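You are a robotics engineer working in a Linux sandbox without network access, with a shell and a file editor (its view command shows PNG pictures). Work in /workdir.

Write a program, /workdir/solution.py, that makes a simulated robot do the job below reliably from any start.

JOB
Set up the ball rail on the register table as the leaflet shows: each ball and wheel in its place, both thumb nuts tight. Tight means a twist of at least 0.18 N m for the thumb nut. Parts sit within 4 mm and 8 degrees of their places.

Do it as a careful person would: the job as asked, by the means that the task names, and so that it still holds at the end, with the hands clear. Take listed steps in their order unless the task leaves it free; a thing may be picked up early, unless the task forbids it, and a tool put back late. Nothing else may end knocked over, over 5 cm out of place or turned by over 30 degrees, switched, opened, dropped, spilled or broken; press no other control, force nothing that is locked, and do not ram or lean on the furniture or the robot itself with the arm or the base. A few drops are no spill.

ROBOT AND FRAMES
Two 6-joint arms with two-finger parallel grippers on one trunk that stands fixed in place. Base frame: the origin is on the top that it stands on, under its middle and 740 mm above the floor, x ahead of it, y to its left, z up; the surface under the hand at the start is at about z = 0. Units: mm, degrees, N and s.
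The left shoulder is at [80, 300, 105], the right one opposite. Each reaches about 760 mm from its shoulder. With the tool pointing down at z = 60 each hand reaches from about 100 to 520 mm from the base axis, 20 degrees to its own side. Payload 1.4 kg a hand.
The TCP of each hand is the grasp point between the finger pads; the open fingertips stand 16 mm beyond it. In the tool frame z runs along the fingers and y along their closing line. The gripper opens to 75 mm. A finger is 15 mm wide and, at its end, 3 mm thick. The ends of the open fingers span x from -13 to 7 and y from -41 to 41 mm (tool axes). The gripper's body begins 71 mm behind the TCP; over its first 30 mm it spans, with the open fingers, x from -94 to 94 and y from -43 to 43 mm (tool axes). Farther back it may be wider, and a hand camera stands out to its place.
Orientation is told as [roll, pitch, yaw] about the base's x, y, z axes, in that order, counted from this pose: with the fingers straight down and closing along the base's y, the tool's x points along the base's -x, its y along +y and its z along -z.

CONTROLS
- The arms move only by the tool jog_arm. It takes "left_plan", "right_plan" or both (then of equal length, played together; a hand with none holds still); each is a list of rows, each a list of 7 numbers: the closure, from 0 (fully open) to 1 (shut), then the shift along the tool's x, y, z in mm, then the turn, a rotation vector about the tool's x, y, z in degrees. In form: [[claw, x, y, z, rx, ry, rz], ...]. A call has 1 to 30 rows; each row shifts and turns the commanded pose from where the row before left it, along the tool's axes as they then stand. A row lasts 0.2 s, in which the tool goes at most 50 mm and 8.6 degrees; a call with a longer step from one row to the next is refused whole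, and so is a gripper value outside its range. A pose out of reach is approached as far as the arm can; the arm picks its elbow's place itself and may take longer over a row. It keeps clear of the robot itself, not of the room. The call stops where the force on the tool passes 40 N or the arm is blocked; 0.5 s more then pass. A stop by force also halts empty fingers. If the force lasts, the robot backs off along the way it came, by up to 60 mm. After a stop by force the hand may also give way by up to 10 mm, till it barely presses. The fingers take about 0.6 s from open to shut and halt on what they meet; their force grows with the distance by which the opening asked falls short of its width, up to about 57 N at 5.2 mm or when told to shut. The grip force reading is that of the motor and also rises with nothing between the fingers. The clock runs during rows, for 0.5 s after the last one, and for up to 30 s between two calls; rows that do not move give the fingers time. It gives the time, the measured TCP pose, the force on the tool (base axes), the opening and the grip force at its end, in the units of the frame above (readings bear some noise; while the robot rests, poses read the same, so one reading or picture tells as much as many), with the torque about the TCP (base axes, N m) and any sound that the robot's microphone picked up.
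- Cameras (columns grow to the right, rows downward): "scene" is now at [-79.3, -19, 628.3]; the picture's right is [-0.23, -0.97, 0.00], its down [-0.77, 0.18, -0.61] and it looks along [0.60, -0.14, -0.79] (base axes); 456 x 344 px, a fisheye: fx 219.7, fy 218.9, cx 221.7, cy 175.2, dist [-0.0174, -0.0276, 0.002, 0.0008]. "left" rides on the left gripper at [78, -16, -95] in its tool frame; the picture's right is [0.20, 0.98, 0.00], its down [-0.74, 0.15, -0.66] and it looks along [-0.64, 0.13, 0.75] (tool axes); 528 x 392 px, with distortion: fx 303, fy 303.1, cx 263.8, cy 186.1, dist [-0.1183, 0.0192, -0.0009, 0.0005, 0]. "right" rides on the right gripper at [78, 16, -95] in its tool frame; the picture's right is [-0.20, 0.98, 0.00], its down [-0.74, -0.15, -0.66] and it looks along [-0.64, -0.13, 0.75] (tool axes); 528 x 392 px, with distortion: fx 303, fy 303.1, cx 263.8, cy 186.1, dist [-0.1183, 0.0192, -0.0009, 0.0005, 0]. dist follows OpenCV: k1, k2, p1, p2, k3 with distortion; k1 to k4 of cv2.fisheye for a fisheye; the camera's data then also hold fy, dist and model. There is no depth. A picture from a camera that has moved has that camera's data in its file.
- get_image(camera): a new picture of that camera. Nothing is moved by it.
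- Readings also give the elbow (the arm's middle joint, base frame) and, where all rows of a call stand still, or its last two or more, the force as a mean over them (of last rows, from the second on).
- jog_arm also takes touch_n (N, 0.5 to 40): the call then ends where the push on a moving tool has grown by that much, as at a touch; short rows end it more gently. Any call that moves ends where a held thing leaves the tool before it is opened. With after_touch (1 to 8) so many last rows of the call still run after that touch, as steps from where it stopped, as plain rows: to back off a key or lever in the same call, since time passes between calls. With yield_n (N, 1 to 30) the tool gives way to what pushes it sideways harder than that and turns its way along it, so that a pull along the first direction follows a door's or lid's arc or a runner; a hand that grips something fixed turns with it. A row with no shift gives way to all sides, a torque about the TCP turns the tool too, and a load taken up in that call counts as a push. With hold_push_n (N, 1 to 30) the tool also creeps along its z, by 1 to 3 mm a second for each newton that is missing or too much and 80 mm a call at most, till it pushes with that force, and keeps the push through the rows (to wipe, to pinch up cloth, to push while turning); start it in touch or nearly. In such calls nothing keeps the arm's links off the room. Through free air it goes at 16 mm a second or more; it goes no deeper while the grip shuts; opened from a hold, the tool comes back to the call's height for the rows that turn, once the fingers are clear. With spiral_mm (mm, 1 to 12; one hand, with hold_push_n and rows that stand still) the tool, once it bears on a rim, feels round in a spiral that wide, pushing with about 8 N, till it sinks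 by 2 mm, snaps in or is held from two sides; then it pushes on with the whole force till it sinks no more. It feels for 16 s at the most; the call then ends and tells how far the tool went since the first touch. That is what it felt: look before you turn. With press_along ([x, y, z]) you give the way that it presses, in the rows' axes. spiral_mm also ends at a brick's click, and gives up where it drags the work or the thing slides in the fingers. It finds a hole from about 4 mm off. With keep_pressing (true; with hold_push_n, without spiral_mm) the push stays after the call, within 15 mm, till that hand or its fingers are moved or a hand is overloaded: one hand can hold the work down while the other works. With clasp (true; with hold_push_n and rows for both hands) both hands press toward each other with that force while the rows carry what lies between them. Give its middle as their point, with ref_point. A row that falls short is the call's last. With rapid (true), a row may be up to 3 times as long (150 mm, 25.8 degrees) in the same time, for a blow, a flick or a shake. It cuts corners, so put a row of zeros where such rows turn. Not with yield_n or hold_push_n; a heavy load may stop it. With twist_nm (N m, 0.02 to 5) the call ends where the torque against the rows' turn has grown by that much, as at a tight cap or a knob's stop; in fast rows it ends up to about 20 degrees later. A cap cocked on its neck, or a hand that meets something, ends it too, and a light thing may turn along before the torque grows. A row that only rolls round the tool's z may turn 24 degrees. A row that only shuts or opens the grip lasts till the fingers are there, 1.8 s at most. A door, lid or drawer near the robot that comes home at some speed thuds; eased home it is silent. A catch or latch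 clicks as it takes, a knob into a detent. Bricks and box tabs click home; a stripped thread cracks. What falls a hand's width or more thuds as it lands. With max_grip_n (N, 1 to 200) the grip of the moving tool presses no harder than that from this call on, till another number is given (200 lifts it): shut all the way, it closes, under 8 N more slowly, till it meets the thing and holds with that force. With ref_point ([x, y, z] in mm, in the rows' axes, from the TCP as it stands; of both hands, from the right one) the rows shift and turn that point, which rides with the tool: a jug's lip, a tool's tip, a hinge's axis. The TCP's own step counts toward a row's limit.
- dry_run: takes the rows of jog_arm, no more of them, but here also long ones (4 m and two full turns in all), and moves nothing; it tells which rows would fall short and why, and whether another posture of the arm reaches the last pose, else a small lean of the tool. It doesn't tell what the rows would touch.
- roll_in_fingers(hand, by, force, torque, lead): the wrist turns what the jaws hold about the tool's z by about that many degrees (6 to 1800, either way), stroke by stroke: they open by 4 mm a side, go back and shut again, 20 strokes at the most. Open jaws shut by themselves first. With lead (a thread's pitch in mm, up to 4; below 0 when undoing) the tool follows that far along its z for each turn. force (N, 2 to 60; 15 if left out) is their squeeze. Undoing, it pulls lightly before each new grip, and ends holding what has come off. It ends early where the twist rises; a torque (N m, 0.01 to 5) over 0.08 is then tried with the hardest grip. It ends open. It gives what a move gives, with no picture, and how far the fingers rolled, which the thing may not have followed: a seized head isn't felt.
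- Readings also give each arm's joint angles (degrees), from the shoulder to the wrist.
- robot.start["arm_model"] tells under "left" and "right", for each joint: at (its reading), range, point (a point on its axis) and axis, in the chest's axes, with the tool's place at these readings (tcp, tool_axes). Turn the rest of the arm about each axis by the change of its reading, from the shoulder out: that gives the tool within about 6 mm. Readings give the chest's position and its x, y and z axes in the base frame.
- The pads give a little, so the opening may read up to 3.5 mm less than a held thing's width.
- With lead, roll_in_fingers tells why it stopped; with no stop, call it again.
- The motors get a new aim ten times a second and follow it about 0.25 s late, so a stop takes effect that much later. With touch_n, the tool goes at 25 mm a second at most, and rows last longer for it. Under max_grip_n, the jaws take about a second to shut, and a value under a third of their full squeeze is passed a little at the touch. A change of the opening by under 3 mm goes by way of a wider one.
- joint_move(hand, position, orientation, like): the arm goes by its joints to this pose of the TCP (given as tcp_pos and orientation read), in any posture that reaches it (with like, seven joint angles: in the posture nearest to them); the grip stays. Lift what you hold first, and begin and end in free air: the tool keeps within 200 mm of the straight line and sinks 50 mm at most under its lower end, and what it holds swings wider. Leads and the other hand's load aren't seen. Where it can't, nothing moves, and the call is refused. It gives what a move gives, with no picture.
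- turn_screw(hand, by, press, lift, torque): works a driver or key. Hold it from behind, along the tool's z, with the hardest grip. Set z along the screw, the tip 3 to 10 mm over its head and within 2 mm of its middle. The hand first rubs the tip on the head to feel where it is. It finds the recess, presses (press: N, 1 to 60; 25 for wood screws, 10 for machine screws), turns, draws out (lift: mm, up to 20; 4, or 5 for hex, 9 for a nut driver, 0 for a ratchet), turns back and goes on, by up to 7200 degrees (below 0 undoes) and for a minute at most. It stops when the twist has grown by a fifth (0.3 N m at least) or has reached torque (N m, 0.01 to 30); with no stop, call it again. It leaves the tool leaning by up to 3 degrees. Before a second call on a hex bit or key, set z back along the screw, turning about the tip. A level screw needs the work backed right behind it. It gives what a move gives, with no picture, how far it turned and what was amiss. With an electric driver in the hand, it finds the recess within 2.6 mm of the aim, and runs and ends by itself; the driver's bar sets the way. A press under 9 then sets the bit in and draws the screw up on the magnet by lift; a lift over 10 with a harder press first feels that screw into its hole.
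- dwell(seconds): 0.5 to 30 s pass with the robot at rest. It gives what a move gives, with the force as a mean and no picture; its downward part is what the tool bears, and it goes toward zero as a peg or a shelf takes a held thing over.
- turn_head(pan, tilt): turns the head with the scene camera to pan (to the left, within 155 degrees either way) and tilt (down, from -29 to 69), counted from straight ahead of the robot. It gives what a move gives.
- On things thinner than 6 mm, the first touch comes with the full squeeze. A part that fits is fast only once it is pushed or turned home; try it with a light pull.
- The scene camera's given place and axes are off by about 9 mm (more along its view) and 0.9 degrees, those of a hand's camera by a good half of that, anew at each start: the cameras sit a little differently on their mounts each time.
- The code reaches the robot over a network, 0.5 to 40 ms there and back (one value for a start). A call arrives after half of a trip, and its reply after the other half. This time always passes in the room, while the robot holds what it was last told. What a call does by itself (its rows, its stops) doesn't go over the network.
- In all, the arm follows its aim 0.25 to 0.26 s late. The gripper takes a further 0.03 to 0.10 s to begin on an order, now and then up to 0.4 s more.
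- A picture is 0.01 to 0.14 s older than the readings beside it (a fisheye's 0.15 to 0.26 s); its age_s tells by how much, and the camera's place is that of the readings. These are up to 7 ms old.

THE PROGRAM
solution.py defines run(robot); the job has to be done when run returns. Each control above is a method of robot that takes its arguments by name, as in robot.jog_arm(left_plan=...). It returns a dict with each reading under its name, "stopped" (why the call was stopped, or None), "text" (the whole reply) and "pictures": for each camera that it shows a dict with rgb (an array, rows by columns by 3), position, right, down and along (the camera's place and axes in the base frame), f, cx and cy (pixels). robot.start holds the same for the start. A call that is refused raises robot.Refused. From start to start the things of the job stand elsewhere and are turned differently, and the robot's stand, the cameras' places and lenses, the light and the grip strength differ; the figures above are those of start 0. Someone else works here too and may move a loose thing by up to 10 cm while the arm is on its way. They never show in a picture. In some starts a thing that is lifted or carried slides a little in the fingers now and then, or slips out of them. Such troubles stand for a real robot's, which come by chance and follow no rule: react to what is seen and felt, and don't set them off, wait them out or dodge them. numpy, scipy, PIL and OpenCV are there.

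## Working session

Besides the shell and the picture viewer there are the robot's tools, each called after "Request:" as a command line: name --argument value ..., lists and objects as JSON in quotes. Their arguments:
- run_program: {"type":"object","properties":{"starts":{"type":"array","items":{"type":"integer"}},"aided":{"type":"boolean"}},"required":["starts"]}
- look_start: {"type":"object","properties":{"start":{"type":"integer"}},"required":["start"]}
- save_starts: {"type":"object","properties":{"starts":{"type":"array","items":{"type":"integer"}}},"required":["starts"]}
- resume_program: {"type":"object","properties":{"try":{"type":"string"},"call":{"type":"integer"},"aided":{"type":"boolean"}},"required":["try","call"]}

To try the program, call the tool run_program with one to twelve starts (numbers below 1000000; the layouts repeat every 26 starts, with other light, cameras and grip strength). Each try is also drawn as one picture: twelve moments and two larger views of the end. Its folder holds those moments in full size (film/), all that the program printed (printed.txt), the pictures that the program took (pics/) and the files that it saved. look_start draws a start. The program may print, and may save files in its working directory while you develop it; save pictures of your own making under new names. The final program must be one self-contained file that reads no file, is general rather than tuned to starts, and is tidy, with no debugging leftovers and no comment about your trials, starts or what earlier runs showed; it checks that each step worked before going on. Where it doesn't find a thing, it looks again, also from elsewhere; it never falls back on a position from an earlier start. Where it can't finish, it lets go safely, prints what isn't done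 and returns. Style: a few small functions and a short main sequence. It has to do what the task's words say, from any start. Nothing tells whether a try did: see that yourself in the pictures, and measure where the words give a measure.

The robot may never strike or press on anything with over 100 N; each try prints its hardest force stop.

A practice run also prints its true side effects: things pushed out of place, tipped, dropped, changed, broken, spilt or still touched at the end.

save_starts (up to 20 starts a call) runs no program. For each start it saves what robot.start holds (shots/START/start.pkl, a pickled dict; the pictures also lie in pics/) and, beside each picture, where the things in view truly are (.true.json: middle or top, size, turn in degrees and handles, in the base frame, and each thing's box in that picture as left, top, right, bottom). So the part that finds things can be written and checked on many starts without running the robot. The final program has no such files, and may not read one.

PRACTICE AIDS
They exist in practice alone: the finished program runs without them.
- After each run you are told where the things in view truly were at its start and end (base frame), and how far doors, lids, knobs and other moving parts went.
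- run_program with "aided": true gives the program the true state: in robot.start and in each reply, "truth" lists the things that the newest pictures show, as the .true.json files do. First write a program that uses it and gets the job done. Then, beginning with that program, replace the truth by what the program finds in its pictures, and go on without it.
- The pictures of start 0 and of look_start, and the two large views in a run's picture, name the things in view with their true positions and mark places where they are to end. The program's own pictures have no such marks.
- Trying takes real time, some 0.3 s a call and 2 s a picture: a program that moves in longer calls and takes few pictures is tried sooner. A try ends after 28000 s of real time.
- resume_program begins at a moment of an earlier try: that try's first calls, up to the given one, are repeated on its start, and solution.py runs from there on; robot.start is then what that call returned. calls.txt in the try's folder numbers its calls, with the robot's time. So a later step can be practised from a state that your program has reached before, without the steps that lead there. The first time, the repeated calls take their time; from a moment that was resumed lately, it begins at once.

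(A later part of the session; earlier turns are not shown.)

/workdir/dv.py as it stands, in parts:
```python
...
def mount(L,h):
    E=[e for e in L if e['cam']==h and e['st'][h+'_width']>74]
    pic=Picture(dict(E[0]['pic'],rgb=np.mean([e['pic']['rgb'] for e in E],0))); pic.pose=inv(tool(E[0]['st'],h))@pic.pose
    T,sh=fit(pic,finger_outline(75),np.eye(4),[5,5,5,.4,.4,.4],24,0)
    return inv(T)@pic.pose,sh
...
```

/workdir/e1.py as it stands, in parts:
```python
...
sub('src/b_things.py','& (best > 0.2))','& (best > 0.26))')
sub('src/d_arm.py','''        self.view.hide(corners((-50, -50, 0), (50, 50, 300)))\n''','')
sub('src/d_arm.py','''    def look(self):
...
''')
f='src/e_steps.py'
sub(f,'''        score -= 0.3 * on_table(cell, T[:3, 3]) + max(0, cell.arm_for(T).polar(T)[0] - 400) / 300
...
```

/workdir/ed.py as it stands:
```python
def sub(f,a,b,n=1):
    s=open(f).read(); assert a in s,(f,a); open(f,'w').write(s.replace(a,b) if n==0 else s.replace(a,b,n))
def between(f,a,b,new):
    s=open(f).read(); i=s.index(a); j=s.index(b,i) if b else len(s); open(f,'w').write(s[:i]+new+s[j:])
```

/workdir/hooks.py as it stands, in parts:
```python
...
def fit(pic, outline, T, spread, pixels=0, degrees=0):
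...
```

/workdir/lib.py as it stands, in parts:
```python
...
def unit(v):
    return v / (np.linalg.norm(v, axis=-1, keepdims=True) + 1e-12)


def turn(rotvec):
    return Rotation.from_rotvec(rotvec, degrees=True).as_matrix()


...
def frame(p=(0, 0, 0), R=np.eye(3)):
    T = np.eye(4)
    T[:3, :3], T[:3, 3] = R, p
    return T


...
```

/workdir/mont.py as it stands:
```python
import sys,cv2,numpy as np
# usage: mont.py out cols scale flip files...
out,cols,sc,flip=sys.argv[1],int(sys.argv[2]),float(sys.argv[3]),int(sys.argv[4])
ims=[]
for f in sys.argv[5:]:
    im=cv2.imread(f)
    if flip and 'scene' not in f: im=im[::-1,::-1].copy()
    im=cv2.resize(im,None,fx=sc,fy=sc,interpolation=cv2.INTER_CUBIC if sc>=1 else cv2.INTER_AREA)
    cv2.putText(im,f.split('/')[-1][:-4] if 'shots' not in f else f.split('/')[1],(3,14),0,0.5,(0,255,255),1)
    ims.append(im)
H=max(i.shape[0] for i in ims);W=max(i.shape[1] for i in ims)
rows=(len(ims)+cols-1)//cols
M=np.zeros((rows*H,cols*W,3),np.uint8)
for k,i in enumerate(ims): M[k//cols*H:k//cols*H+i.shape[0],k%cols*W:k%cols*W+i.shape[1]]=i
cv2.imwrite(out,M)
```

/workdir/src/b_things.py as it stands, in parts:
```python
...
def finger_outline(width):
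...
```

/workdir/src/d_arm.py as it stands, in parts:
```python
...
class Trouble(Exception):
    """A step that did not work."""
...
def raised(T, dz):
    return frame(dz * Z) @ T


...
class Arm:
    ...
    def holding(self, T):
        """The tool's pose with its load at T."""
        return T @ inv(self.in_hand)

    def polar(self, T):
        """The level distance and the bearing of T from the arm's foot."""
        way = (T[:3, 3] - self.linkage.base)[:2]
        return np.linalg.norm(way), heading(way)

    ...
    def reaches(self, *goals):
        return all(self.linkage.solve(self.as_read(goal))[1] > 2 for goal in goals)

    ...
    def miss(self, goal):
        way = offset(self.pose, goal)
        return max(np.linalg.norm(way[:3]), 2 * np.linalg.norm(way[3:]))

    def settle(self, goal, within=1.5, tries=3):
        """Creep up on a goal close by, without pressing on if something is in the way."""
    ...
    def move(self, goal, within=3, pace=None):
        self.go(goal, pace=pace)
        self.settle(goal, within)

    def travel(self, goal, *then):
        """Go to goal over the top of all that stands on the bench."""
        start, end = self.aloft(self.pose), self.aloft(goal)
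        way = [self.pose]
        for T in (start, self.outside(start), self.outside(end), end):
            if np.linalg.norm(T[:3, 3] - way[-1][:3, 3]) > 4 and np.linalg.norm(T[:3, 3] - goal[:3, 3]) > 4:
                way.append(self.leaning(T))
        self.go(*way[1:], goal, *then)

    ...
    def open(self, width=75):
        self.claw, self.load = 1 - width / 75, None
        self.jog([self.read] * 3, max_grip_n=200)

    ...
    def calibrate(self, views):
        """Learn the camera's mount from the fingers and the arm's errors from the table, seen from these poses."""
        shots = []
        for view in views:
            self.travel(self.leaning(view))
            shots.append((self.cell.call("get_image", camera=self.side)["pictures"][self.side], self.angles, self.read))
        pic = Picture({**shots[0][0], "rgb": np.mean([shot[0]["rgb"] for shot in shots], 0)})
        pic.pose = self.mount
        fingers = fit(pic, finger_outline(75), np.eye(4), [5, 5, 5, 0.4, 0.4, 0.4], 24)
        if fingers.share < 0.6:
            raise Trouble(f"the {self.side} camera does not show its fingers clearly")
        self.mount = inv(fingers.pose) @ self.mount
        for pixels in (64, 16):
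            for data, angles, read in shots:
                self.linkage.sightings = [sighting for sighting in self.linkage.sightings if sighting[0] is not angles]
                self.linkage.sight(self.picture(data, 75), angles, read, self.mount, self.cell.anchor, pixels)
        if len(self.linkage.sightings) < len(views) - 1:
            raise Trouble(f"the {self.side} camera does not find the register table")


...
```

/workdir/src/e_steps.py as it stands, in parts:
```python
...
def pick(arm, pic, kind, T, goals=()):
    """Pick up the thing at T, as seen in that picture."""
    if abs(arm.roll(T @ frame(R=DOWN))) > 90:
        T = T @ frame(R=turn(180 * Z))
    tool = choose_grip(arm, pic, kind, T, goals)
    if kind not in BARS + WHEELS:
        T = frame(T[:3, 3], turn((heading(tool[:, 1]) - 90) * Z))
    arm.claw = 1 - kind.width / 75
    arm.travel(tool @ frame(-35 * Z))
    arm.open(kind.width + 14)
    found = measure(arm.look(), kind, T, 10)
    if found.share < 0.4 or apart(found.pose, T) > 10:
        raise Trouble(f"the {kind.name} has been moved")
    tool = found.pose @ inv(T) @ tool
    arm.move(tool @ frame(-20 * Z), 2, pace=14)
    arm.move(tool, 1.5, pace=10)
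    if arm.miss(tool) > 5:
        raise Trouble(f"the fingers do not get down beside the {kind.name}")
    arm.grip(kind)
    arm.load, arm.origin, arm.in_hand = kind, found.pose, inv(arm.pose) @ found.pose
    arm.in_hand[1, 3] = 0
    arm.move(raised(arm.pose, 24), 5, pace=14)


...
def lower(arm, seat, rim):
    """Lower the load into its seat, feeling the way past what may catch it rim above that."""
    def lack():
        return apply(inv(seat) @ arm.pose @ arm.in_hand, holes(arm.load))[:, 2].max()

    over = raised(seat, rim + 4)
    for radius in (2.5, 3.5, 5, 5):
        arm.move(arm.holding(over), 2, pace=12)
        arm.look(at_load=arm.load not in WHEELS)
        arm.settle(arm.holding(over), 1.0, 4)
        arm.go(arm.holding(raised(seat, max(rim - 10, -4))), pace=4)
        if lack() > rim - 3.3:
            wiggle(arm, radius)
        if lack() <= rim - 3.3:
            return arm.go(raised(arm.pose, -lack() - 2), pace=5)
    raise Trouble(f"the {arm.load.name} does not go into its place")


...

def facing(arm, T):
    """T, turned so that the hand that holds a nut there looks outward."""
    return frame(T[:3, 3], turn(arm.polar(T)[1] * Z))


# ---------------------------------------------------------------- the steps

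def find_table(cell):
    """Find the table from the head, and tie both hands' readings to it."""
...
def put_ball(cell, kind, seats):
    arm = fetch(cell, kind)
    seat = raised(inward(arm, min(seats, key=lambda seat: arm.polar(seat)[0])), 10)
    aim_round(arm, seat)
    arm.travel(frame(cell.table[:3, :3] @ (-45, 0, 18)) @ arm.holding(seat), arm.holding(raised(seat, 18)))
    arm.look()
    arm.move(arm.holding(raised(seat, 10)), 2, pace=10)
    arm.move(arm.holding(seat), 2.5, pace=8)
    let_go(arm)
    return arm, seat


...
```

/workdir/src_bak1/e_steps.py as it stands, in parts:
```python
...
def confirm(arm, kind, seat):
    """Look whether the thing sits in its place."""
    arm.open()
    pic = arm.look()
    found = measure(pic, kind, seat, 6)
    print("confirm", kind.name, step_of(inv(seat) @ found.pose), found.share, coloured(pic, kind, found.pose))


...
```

```bash
cd /workdir && python3 - <<'E'
from ed import *
f='src/d_arm.py'
sub(f,'''        fingers = fit(pic, finger_outline(75), np.eye(4), [5, 5, 5, 0.4, 0.4, 0.4], 24)
        if fingers.share < 0.6:''','''        fits = [fit(pic, finger_outline(75), frame(nearer * unit(self.mount[:3, 3])), [5, 5, 5, 0.4, 0.4, 0.4], 44)
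                for nearer in (-12, -6, 0, 6, 12)]
        fingers = max(fits, key=lambda found: found.share)
        if fingers.share < 0.7:''')
sub(f,'''        shots = []
        for view in views:''','''        shots, self.linkage.sightings = [], []
        for view in views:''')
sub(f,'''    def travel(self, goal, *then):''','''    def confirm(self, goal):
        if self.miss(goal) > 6:
            raise Trouble(f"the {self.side} hand does not get to {np.round(goal[:3, 3])}")

    def travel(self, goal, *then):''')
f='src/e_steps.py'
sub(f,'''    if arm.miss(tool) > 5:
        raise Trouble(f"the fingers do not get down beside the {kind.name}")
''','''    arm.confirm(tool)
''')
sub(f,'''        arm.settle(arm.holding(over), 1.0, 4)
''','''        arm.settle(arm.holding(over), 1.0, 4)
        arm.confirm(arm.holding(over))
''')
sub(f,'''    arm.move(arm.holding(seat), 2.5, pace=8)
''','''    arm.move(arm.holding(seat), 2.5, pace=8)
    arm.confirm(arm.holding(seat))
''')
between(f,'def facing(arm, T):','\n\n# ---------------------------------------------------------------- the steps','''def facing(arm, T):
    """T, turned so that the hand that holds a nut reaches it, looking outward if it can."""
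    for roll in (0, 45, -45, 90, -90):
        seat = frame(T[:3, 3], turn((arm.polar(T)[1] + roll) * Z))
        if arm.reaches(arm.holding(seat), arm.holding(raised(seat, 40))):
            return seat
    raise Trouble(f"the {arm.side} hand cannot bring the thumb nut to {np.round(T[:3, 3])}")
''')
E
for r in runs/02[346]*; do echo $r; grep -E "(fit|ball) (look|pick)_" $r/printed.txt | python3 -c "
import sys,re
for l in sys.stdin:
    v=[float(x) for x in re.findall(r'-?\d+\.\d*',l.split('step')[1])]
    sh=float(l.split('share')[1].split()[0])
    if max(map(abs,v[:3]))>3.5 or sh<.5: print(l.rstrip())
"; done
```

```text
runs/023_start0
   [56] ball look_steel share 0.43 step [-1.09 -0.22 -1.02]
   [75] ball pick_steel share 0.68 step [ 4.42 -2.39  0.01]
   [82] ball look_steel share 0.49 step [-0.32  0.54 -1.81]
   [454] fit look_black n=74 share 0.51 step [-4.05 -0.25  5.21  0.03 -0.    0.09]
   [510] fit look_black n=74 share 0.36 step [ 2.37 -0.08  2.06 -0.   -0.    0.03]
   [517] fit look_black n=74 share 0.36 step [ 0.58 -0.14  1.75  0.02 -0.    0.04]
   [526] fit look_black n=74 share 0.30 step [ 0.11  0.02 -0.64  0.    0.   -0.01]
   [534] fit look_black n=74 share 0.38 step [-0.26  0.    1.25 -0.   -0.   -0.  ]
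runs/023_start2
   [62] ball look_steel share 0.44 step [-0.37 -0.08 -0.32]
   [87] ball look_steel share 0.42 step [ 0.92  0.81 -1.84]
   [465] fit look_black n=74 share 0.45 step [ 1.2  -0.19 -1.06  0.04 -0.    0.05]
runs/024_start11
   [62] ball look_steel share 0.47 step [-0.73 -0.15 -0.67]
   [85] ball look_steel share 0.44 step [-7.7  -0.03 -2.23]
runs/024_start3
   [34] fit look_blue n=1224 share 0.27 step [ 0.21 -0.92 -6.37  0.13 -2.67 -2.87]
   [34] fit look_blue n=1224 share 0.29 step [ 0.34 -0.09 -0.35  0.06 -0.48  0.11]
   [34] fit look_blue n=1224 share 0.29 step [ 0.61 -0.22 -0.94  0.07 -1.42  0.36]
   [67] ball look_steel share 0.47 step [-1.11 -0.22 -0.99]
   [89] ball pick_steel share 0.73 step [ 3.85 -1.74  0.01]
   [96] ball look_steel share 0.44 step [-6.34  0.8  -4.07]
runs/024_start5
   [58] ball look_steel share 0.46 step [-1.76  0.13 -0.22]
   [82] ball pick_steel share 0.67 step [-2.86 -5.11  0.  ]
   [91] ball look_steel share 0.45 step [ 0.91  0.35 -0.3 ]
runs/024_start7
   [59] ball look_steel share 0.46 step [-1.16 -0.23 -0.92]
   [73] ball pick_steel share 0.71 step [ 4.35 -1.28  0.01]
   [80] ball look_steel share 0.46 step [-8.15  0.02 -2.53]
   [336] fit look_black n=154 share 0.49 step [-0.68  0.04  0.82  0.05  0.39  0.  ]
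   [421] fit look_black n=74 share 0.87 step [ 0.58 -0.52 -7.7   0.13  0.    0.14]
runs/026_start14
   [73] ball look_steel share 0.47 step [-1.05  0.3   0.38]
runs/026_start15
runs/026_start19
   [61] ball look_steel share 0.46 step [-0.37 -0.08 -0.33]
   [84] ball look_steel share 0.46 step [-1.6   0.31 -1.16]
runs/026_start37
   [34] fit look_blue n=1224 share 0.45 step [-0.01 -0.04  0.01 -0.15 -0.01 -0.01]
   [34] fit look_blue n=1224 share 0.49 step [ 0.04 -0.07 -0.06 -0.22 -0.   -0.01]
   [39] fit look_blue n=1224 share 0.46 step [ 0.05 -0.04 -0.07  0.47 -0.05 -0.03]
   [58] ball look_steel share 0.46 step [-0.75 -0.16 -0.64]
   [79] ball look_steel share 0.44 step [ 0.29  0.46 -1.03]
   [180] ball look_red share 0.44 step [0.35 0.08 0.35]
   [623] fit pick_black n=154 share 0.17 step [-3.26  4.86  0.   -0.   -0.03  0.  ]
```

```bash
cd /workdir && awk '/\[88\] choose/,/\[131\] choose/' runs/026_start37/printed.txt | grep -v "fit sight" | cut -c1-150; grep -E "####|Trouble|!|cinch|wiggle|lower|choose" runs/026_start14/printed.txt | cut -c1-200
```

```text
   [88] choose_grip ('right', 'glass ball', array([ 198.8 , -255.56,   16.  ]), 'lean 0 roll 60')
   [91] ball pick_green share 0.93 step [-1.25 -0.25 -0.  ]
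   [97] ball look_green share 0.77 step [-0.37  0.08 -0.33]
   [103] ball in_place_green share 0.02 step [ 2.98 -1.08  0.01]
   [103] in_place ('glass ball', False)
   [103] ball in_place_green share 0.87 step [ 2.36 -1.39  0.01]
   [103] in_place ('glass ball', True)
   [106] ball examine_green share -0.00 step [ 9.22  3.17 -0.01]
   [106] ball examine_green share 0.42 step [-4.11 -7.79  0.04]
   [110] ball examine_green share 0.43 step [-4.59 -8.07  0.05]
   [116] ball examine_green share 0.42 step [ -5.92 -10.54   0.06]
   [121] ball examine_green share -0.00 step [-4.23 10.25 -0.02]
   [125] ball examine_green share -0.00 step [ 9.54  2.77 -0.01]
   [125] ball examine_green share -0.00 step [-4.37  9.09 -0.01]
   [130] ball examine_green share 0.95 step [-1.06  1.19 -0.  ]
   [131] choose_grip ('left', 'glass ball', array([198.81, 180.94,  16.  ]), 'lean 0 roll 0')
#### checkpoint 1 call 21 t=25.7 real=50
   [24] choose_grip ('right', 'ball rail', array([ 368.64, -360.7 ,   -0.62]), 'lean 0 roll 6')
   [41] wiggle (2.5, array([310.18, -49.32,  47.07]))
   [48] lower [ 0.09 -1.33  0.19 -0.46 -0.11  0.1 ]
Trouble: the ball rail is not in its place
#### checkpoint 2 call 58 t=75.4 real=147
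   [62] choose_grip ('left', 'steel ball', array([202., 114.,  16.]), 'lean 0 roll 0')
   [121] choose_grip ('right', 'steel ball', array([ 203.08, -195.32,   16.  ]), 'lean 0 roll 30')
#### checkpoint 3 call 136 t=170.8 real=298
   [140] choose_grip ('left', 'glass ball', array([200.57, 156.95,  16.  ]), 'lean 0 roll 0')
   [162] choose_grip ('right', 'glass ball', array([ 201.52, -279.95,   16.  ]), 'lean 0 roll 75')
#### checkpoint 4 call 178 t=225.3 real=390
   [182] choose_grip ('left', 'plastic ball', array([200.73,  72.79,  15.99]), 'lean 0 roll 0')
   [203] choose_grip ('right', 'plastic ball', array([ 201.83, -237.48,   16.  ]), 'lean 0 roll -15')
   [221] choose_grip ('right', 'plastic ball', array([ 201.53, -154.32,   16.  ]), 'lean 0 roll 0')
#### checkpoint 5 call 236 t=302.8 real=528
   [240] choose_grip ('left', 'keeper bar', array([378.83, 273.99,  -1.17]), 'lean 1 roll -1')
   [258] lower [ 0.98 -1.28  0.49  0.14 -0.33 -0.12]
#### checkpoint 6 call 262 t=336.0 real=594
   [265] choose_grip ('left', 'thumb nut', array([434.7 , 188.62,   0.01]), 'lean 0 roll -60')
   [282] lower [-0.35  0.27  1.18  0.21  0.12 -0.15]
#### checkpoint 7 call 287 t=362.5 real=643
   [337] ! stopped in row 24 (left hand): the torque grew by the amount asked; the commanded pose is now the measured one
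   [342] cinch (True, 0.05, array([0.11, 0.11, 0.5 ]))
#### checkpoint 8 call 346 t=525.5 real=970
   [349] choose_grip ('left', 'thumb nut', array([414.45,  -5.97,  -0.09]), 'lean 0 roll -45')
   [371] choose_grip ('right', 'thumb nut', array([179.62, -42.82,   0.28]), 'lean 0 roll 0')
   [385] lower [ 0.62  0.88 -0.04  0.11  0.06 -0.05]
#### checkpoint 9 call 389 t=579.3 real=1068
   [438] ! stopped in row 23 (right hand): the torque grew by the amount asked; the commanded pose is now the measured one
   [444] cinch (True, 0.05, array([-0.01,  0.26,  0.47]))
#### checkpoint 10 call 448 t=742.3 real=1290
   [451] choose_grip ('right', 'rubber wheel', array([ 406.42, -251.26,   21.44]), 'lean 0 roll 82')
   [469] lower [-0.75  1.3   3.12 -0.2  -0.25 -0.05]
#### checkpoint 11 call 474 t=774.1 real=1327
   [485] choose_grip ('right', 'brush wheel', array([ 406.42, -171.31,   22.17]), 'lean 0 roll 70')
   [506] lower [-0.23 -0.64  1.28 -0.03 -0.06 -0.01]
#### checkpoint 12 call 511 t=815.8 real=1384
#### checkpoint 13 call 514 t=819.9 real=1388
```

```bash
cd /workdir && python3 mont.py v/a.png 3 0.65 0 runs/024_start11/f085*look_steel.jpg runs/024_start7/f080*look_steel.jpg runs/026_start19/f084*look_steel.jpg $(ls runs/026_start37/f110*examine_green.jpg | head -1) $(ls runs/026_start14/f052*in_place*.jpg | head -1) $(ls runs/024_start3/f034*look_blue.jpg | head -1); grep -A12 "\[48\] lower" runs/026_start14/printed.txt | cut -c1-140
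```

```text
   [48] lower [ 0.09 -1.33  0.19 -0.46 -0.11  0.1 ]
   [52] fit sight n=892 share 0.36 step [ 0.98  0.25  0.17  0.26 -0.1  -1.24]
   [52] fit in_place_blue n=1224 share 0.72 step [-0.25 -1.65 -0.3   0.64 -0.18  1.  ]
   [52] fit in_place_blue n=1224 share 0.61 step [ 0.23 -0.07 -0.22  0.31 -0.37  0.26]
   [52] fit in_place_blue n=1224 share 0.64 step [ 0.07 -0.07 -0.17  0.55 -0.08  0.09]
   [52] in_place ('ball rail', False)
Trouble: the ball rail is not in its place
   [58] fit sight n=892 share 0.36 step [-0.09 -0.05 -0.04 -0.05  0.01  0.2 ]
   [58] fit in_place_blue n=1224 share 0.72 step [ 0.26 -0.55 -0.59  0.76  0.03  0.58]
   [58] fit in_place_blue n=1224 share 0.60 step [ 0.3  -0.13 -0.28  0.18 -0.44  0.31]
   [58] fit in_place_blue n=1224 share 0.62 step [ 0.09 -0.15 -0.29  0.54 -0.18  0.15]
   [58] in_place ('ball rail', True)
#### checkpoint 2 call 58 t=75.4 real=147
```

View /workdir/v/a.png

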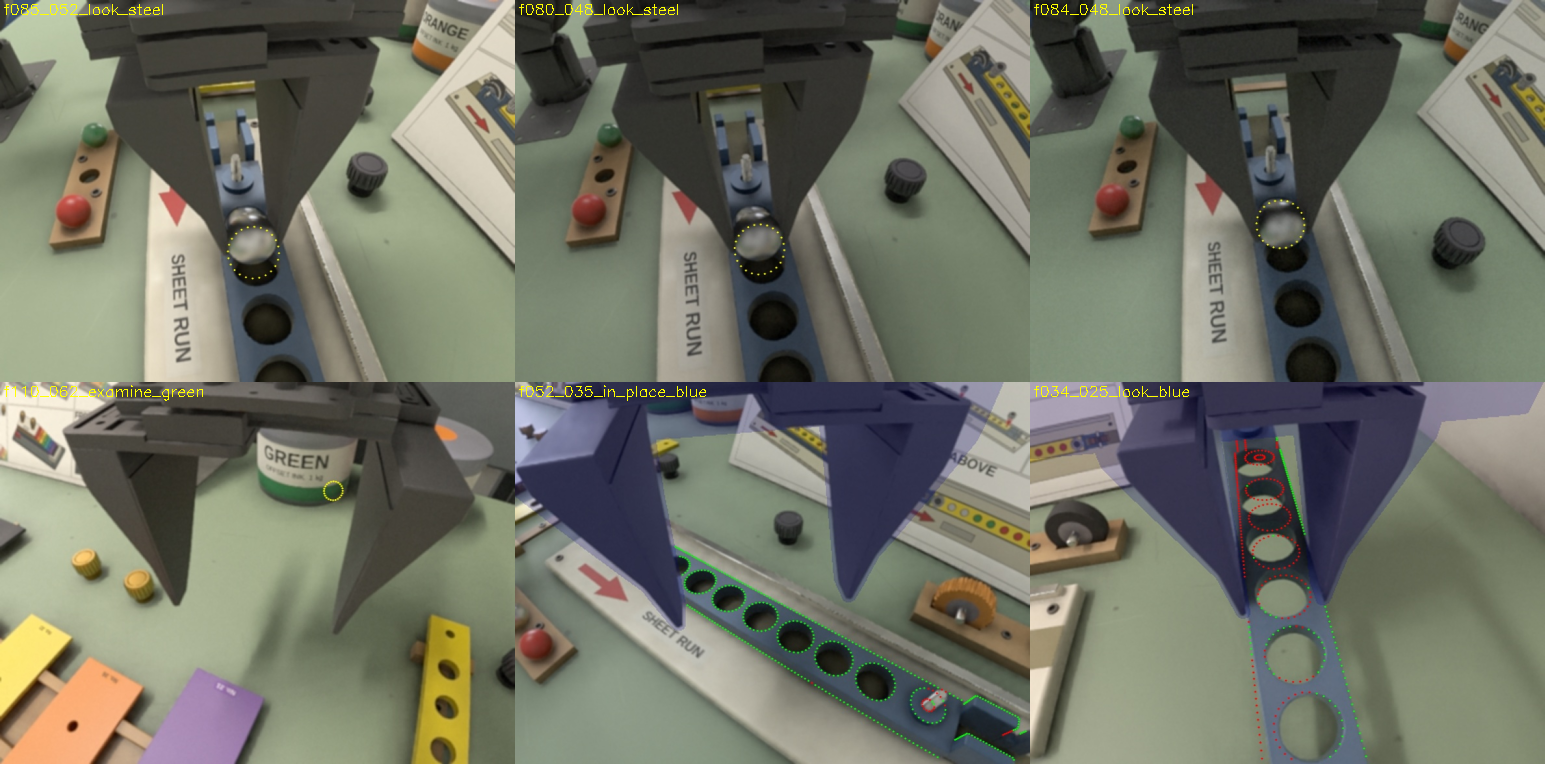

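```bash
cd /workdir && grep -E "^\s+\[(2[2-9]|3[0-9]|4[0-9])\]" runs/024_start3/printed.txt | cut -c1-150; grep -E "^\[(2[5-9]|3[0-9]|4[0-4])\]" runs/024_start3/moves.txt | cut -c1-170; for t in steel green red; do echo $t; for w in examine pick in_place look; do echo -n " $w: "; grep -h "ball ${w}_$t" runs/02[346]*/printed.txt | awk '{print $5}' | sort -n | awk '$1>0.1' | tr '\n' ' '; echo; done; done
```

```text
   [23] fit examine_blue n=1224 share 0.80 step [-21.02   2.47   0.4   -0.84  -0.02   0.41]
   [23] fit examine_blue n=1224 share 0.65 step [-0.02 -0.06  0.07 -0.25 -0.05 -0.03]
   [23] fit examine_blue n=1224 share 0.75 step [-0.02 -0.01 -0.   -0.15  0.12  0.06]
   [24] choose_grip ('right', 'ball rail', array([ 222.98, -381.53,    0.4 ]), 'lean 1 roll 27')
   [26] fit pick_blue n=1224 share 0.80 step [-0.8  -0.62  0.77  0.13  0.17 -0.04]
   [26] fit pick_blue n=1224 share 0.66 step [-0.04  0.01  0.04 -0.01  0.05 -0.01]
   [26] fit pick_blue n=1224 share 0.71 step [-0.06 -0.    0.11 -0.09  0.11 -0.  ]
   [34] fit look_blue n=1224 share 0.27 step [ 0.21 -0.92 -6.37  0.13 -2.67 -2.87]
   [34] fit look_blue n=1224 share 0.29 step [ 0.34 -0.09 -0.35  0.06 -0.48  0.11]
   [34] fit look_blue n=1224 share 0.29 step [ 0.61 -0.22 -0.94  0.07 -1.42  0.36]
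   [39] fit look_blue n=1224 share 0.65 step [ 0.96  0.97  3.13  0.2  -7.08  2.94]
   [39] fit look_blue n=1224 share 0.60 step [-0.01  0.05  0.03  0.22 -0.01  0.01]
   [39] fit look_blue n=1224 share 0.54 step [-0.01  0.03 -0.    0.11 -0.06  0.06]
   [42] wiggle (2.5, array([248.89, -37.51,  49.2 ]))
   [46] fit look_blue n=1224 share 0.63 step [-0.11  0.04  0.18  0.26  0.63  0.01]
   [46] fit look_blue n=1224 share 0.60 step [ 0.    0.03  0.01  0.21 -0.01 -0.  ]
   [46] fit look_blue n=1224 share 0.56 step [-0.03  0.06  0.08  0.21  0.04  0.02]
   [49] lower [-2.64  0.89  0.2  -0.04  0.19 -0.06]
[25] r travel<pick goal [ 223.  -380.7   53.9] [-1. -0.  0.] miss [ 1.1 -0.9 -2.6 -0.  -0.  -0.1] F [0.5 0.2 1.1] w 74.9
[28] r move<pick goal [ 222.3 -381.7   39.7] [-1.  0.  0.] miss [-0.6 -0.1 -1.5  0.2  0.3 -0.2] F [-0.3  0.5 -0.3] w 47.9
[29] r move<pick goal [ 222.2 -381.9   19.7] [-1.  0.  0.] miss [-0.2  0.9 -0.1 -0.1 -0.   0.1] F [-0.6 -0.1  1. ] w 47.9
[31] r move<pick goal [ 222.8 -382.4   43.3] [-1.  0.  0.] miss [ 0.2 -0.3  7.3 -0.4 -0.4  0.1] F [-0.6 -0.1 -6.1] w 33.7
[32] r settle<move goal [ 222.8 -382.4   43.3] [-1.  0.  0.] miss [-0.8 -0.6  0.1 -0.2  0.1  0. ] F [-0.3  0.3 -4.7] w 33.7
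[33] r move<carry goal [ 223.5 -381.9   70.1] [ 0. -0.  0.] miss [ 0.7  0.8  4.8  0.3 -0.4  0.3] F [ -1.3   0.6 -12.1] w 33.7
[36] r carry<put_bar goal [244.  -40.6  94.5] [-2.  2. 93.] miss [  3.   11.9 -15.    3.8   0.1  -0. ] F [-2.4 -4.7 -2.2] w 33.7
[37] r move<lower goal [244.  -40.6  78.5] [-2.  2. 93.] miss [ 3.2 -0.8  1.3  0.1 -0.5  0.2] F [ 1.6  2.4 -0.8] w 33.7
[38] r settle<move goal [244.  -40.6  78.5] [-2.  2. 93.] miss [ 2.6 -0.5  6.2  0.  -0.5  0.2] F [-0.3  0.  -1. ] w 33.7
[40] r settle<lower goal [245.  -38.9  75.1] [-8.  8. 90.] miss [ -3.3 -10.9  -2.5  -2.9   0.6  -0.7] F [-1.4 -1.5 -2.1] w 33.7
[41] r lower<g goal [245.  -38.9  61.1] [-8.  8. 90.] miss [-3.3 -5.8 -9.  -1.8  0.9 -0.4] F [1.4 2.5 5.4] w 33.7
[43] r move<lower goal [245.  -38.9  75.1] [-8.  8. 90.] miss [-2.2 -4.4  4.4 -0.7  0.5 -0.1] F [-1.7 -4.4  0.3] w 33.7
[44] r settle<move goal [245.  -38.9  75.1] [-8.  8. 90.] miss [-1.7 -2.4  3.5 -0.4 -0.1  0.1] F [1.4 0.1 0.2] w 33.7
steel
 examine: 0.19 0.20 0.22 0.23 0.23 0.23 0.24 0.24 0.24 0.25 0.26 0.26 0.26 0.26 0.26 0.26 0.26 0.27 0.27 0.27 0.30 0.30 0.30 0.40 0.62 0.63 0.67 0.68 0.69 0.69 0.69 0.70 0.71 0.71 0.71 0.73 0.73 0.73 0.74 0.74 0.74 0.76 
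 pick: 0.56 0.62 0.63 0.64 0.65 0.66 0.66 0.67 0.67 0.67 0.68 0.68 0.69 0.69 0.69 0.69 0.71 0.73 
 in_place: 0.56 0.61 0.61 0.62 0.62 0.63 0.63 0.64 0.64 0.64 0.64 0.64 0.65 0.67 0.68 0.69 0.71 0.72 
 look: 0.42 0.43 0.44 0.44 0.44 0.44 0.45 0.46 0.46 0.46 0.46 0.46 0.46 0.47 0.47 0.47 0.49 0.51 
green
 examine: 0.42 0.42 0.43 0.92 0.93 0.93 0.93 0.93 0.94 0.94 0.94 0.94 0.95 0.95 0.95 0.95 0.95 0.95 0.95 0.95 0.96 
 pick: 0.93 0.93 0.93 0.94 0.94 0.94 0.94 0.94 0.95 0.95 0.95 0.95 0.95 0.95 0.95 0.95 0.95 0.95 
 in_place: 0.66 0.68 0.73 0.82 0.82 0.87 0.87 0.87 0.89 0.89 0.90 0.90 0.90 0.90 0.90 0.91 0.91 0.91 
 look: 0.69 0.72 0.73 0.74 0.75 0.77 0.79 0.80 0.81 0.81 0.81 0.82 0.82 0.82 0.82 0.83 0.83 0.84 
red
 examine: 0.86 0.87 0.87 0.88 0.89 0.90 0.90 0.90 0.90 0.90 0.90 0.90 0.91 0.91 0.91 0.91 0.91 0.91 0.91 0.91 0.91 0.91 0.92 0.92 0.92 0.93 0.93 
 pick: 0.84 0.85 0.85 0.85 0.85 0.86 0.87 0.87 0.89 0.89 0.90 0.90 0.90 0.91 0.92 0.92 0.92 0.93 0.93 0.93 0.93 0.93 0.93 0.93 0.94 0.94 0.94 
 in_place: 0.12 0.12 0.13 0.14 0.14 0.14 0.15 0.15 0.16 0.16 0.17 0.18 0.18 0.19 0.20 0.20 0.22 0.29 0.30 0.30 0.80 0.81 0.81 0.82 0.85 0.86 0.86 0.88 0.89 0.90 0.90 0.90 0.90 0.90 0.90 0.91 0.91 0.91 0.91 0.91 0.91 0.91 0.91 0.91 0.92 0.92 0.92 
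 look: 0.44 0.51 0.53 0.54 0.55 0.56 0.58 0.60 0.62 0.62 0.64 0.64 0.64 0.66 0.67 0.67 0.68 0.69 0.69 0.70 0.70 0.70 0.71 0.71 0.73 0.74 0.76 
```

```bash
cd /workdir && python3 - <<'E'
import re,glob,collections
for who in ('examine','pick','look','in_place'):
  for col in ('blue','yellow'):
    out=[]
    for r in sorted(glob.glob('runs/02[346]*')):
        d=collections.defaultdict(list)
        for l in open(r+'/printed.txt'):
            m=re.match(rf'\s*\[(\d+)\] fit {who}_{col} n=\d+ share (\S+)',l)
            if m: d[m[1]].append(float(m[2]))
        for v in d.values():
            for i in range(0,len(v),3): out.append(f'{v[i]:.2f}/{max(v[i+1:i+3]):.2f}')
    print(who,col,' '.join(out))
E
grep -h "carry<put_bar" runs/02[46]*/moves.txt | cut -c1-170
```

```text
examine blue 0.79/0.69 0.78/0.68 0.65/0.79 0.80/0.75 0.88/0.75 0.80/0.74 0.80/0.72 0.81/0.73 0.66/0.54
examine yellow 0.95/0.86 0.87/0.81 0.94/0.87 0.82/0.78 0.96/0.89 0.96/0.89 0.98/0.91 0.98/0.91 0.85/0.79
pick blue 0.77/0.68 0.79/0.68 0.78/0.70 0.80/0.71 0.81/0.72 0.75/0.66 0.77/0.67 0.76/0.67 0.62/0.55
pick yellow 0.98/0.90 0.88/0.82 0.97/0.90 0.85/0.78 0.98/0.90 0.97/0.89 0.99/0.90 0.98/0.91 0.92/0.87
look blue 0.63/0.54 0.65/0.57 0.65/0.58 0.67/0.59 0.68/0.60 0.73/0.63 0.27/0.29 0.65/0.60 0.63/0.60 0.68/0.65 0.68/0.65 0.61/0.58 0.61/0.58 0.64/0.53 0.67/0.55 0.68/0.57 0.64/0.58 0.63/0.57 0.53/0.49 0.55/0.51
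look yellow 0.93/0.84 0.95/0.86 0.82/0.77 0.92/0.86 0.93/0.86 0.91/0.83 0.95/0.88 0.78/0.70 0.93/0.86 0.91/0.81 0.96/0.88 0.90/0.82 0.96/0.88 0.92/0.82 0.96/0.87 0.91/0.82 0.94/0.87 0.90/0.83 0.95/0.88
in_place blue 0.70/0.66 0.74/0.67 0.79/0.73 0.78/0.73 0.73/0.65 0.72/0.65 0.72/0.64 0.72/0.62 0.75/0.70 0.64/0.57
in_place yellow 0.95/0.84 0.85/0.79 0.94/0.85 0.83/0.71 0.94/0.85 0.96/0.86 0.95/0.86 0.95/0.85 0.89/0.80
[38] r carry<put_bar goal [297.  -53.   88.1] [ 7. -8. 90.] miss [ 0.3  0.6 -0.2  0.1  0.6 -0.3] F [-2.6 -2.9 -3.5] w 33.6
[212] l carry<put_bar goal [297.  -46.8  85.6] [ -8.  -7. -90.] miss [-1.1 -2.  -0.9  0.2  0.2  0.1] F [-2.3  3.6 -2. ] w 29.4
[36] r carry<put_bar goal [244.  -40.6  94.5] [-2.  2. 93.] miss [  3.   11.9 -15.    3.8   0.1  -0. ] F [-2.4 -4.7 -2.2] w 33.7
[230] l carry<put_bar goal [245.  -42.1  87.1] [ -0.   0. -90.] miss [ 0.5 -0.5  0.   0.5  0.7  0.2] F [-2.4  4.3 -3.9] w 29.4
[36] r carry<put_bar goal [295.1 -97.3  87.2] [-0. -0. 90.] miss [-0.   1.4  0.1 -0.1 -0.   0. ] F [-0.7 -2.9 -3.6] w 33.8
[222] l carry<put_bar goal [295.1 -96.8  87.6] [ -8.  -8. -90.] miss [-2.1 -1.1 -3.3  0.2  0.7  0. ] F [-2.4  4.2 -2.1] w 29.2
[36] r carry<put_bar goal [269.1 -31.4  88.1] [ 0.  0. 90.] miss [-0.4 -1.8 -2.7 -0.1  0.2  0.1] F [-1.2 -3.1 -3.6] w 33.6
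[207] l carry<put_bar goal [269.2 -32.4  84.9] [ -0.   0. -90.] miss [ 1.1  0.2 -1.3 -0.2  0.2  0.4] F [-1.3  4.1 -1.5] w 29.4
[35] r carry<put_bar goal [309.1 -49.2  88.3] [-0.  0. 90.] miss [-0.5  0.8 -1.1 -0.   0.5 -0.1] F [-1.7 -3.2 -4.4] w 33.6
[252] l carry<put_bar goal [309.1 -50.4  86.8] [ -1.   0. -90.] miss [-1.7 -0.2 -3.5  0.1  0.3 -0.3] F [-4.9  6.6 -4. ] w 29.2
[36] r carry<put_bar goal [255.1 -33.3  89. ] [-0.  0. 90.] miss [ 0.8 -0.5 -0.2  0.1  0.5  0.1] F [-1.3 -2.2 -3.3] w 33.6
[211] l carry<put_bar goal [255.1 -31.5  87.7] [ -9.  -7. -89.] miss [-3.5 -1.5 -1.1 -0.4  0.4 -0.4] F [-2.9  3.4 -2.6] w 29.0
[36] r carry<put_bar goal [307.1 -27.4  87.8] [ 8. -8. 90.] miss [-0.9  2.4 -1.2  0.5  0.8  0. ] F [-3.8 -3.4 -4.6] w 33.7
[222] l carry<put_bar goal [307.1 -23.4  86.7] [ -8.  -7. -90.] miss [ 0.2 -1.6 -2.6 -0.2  0.7 -0.1] F [ 1.6 -0.8 -1.5] w 29.5
```

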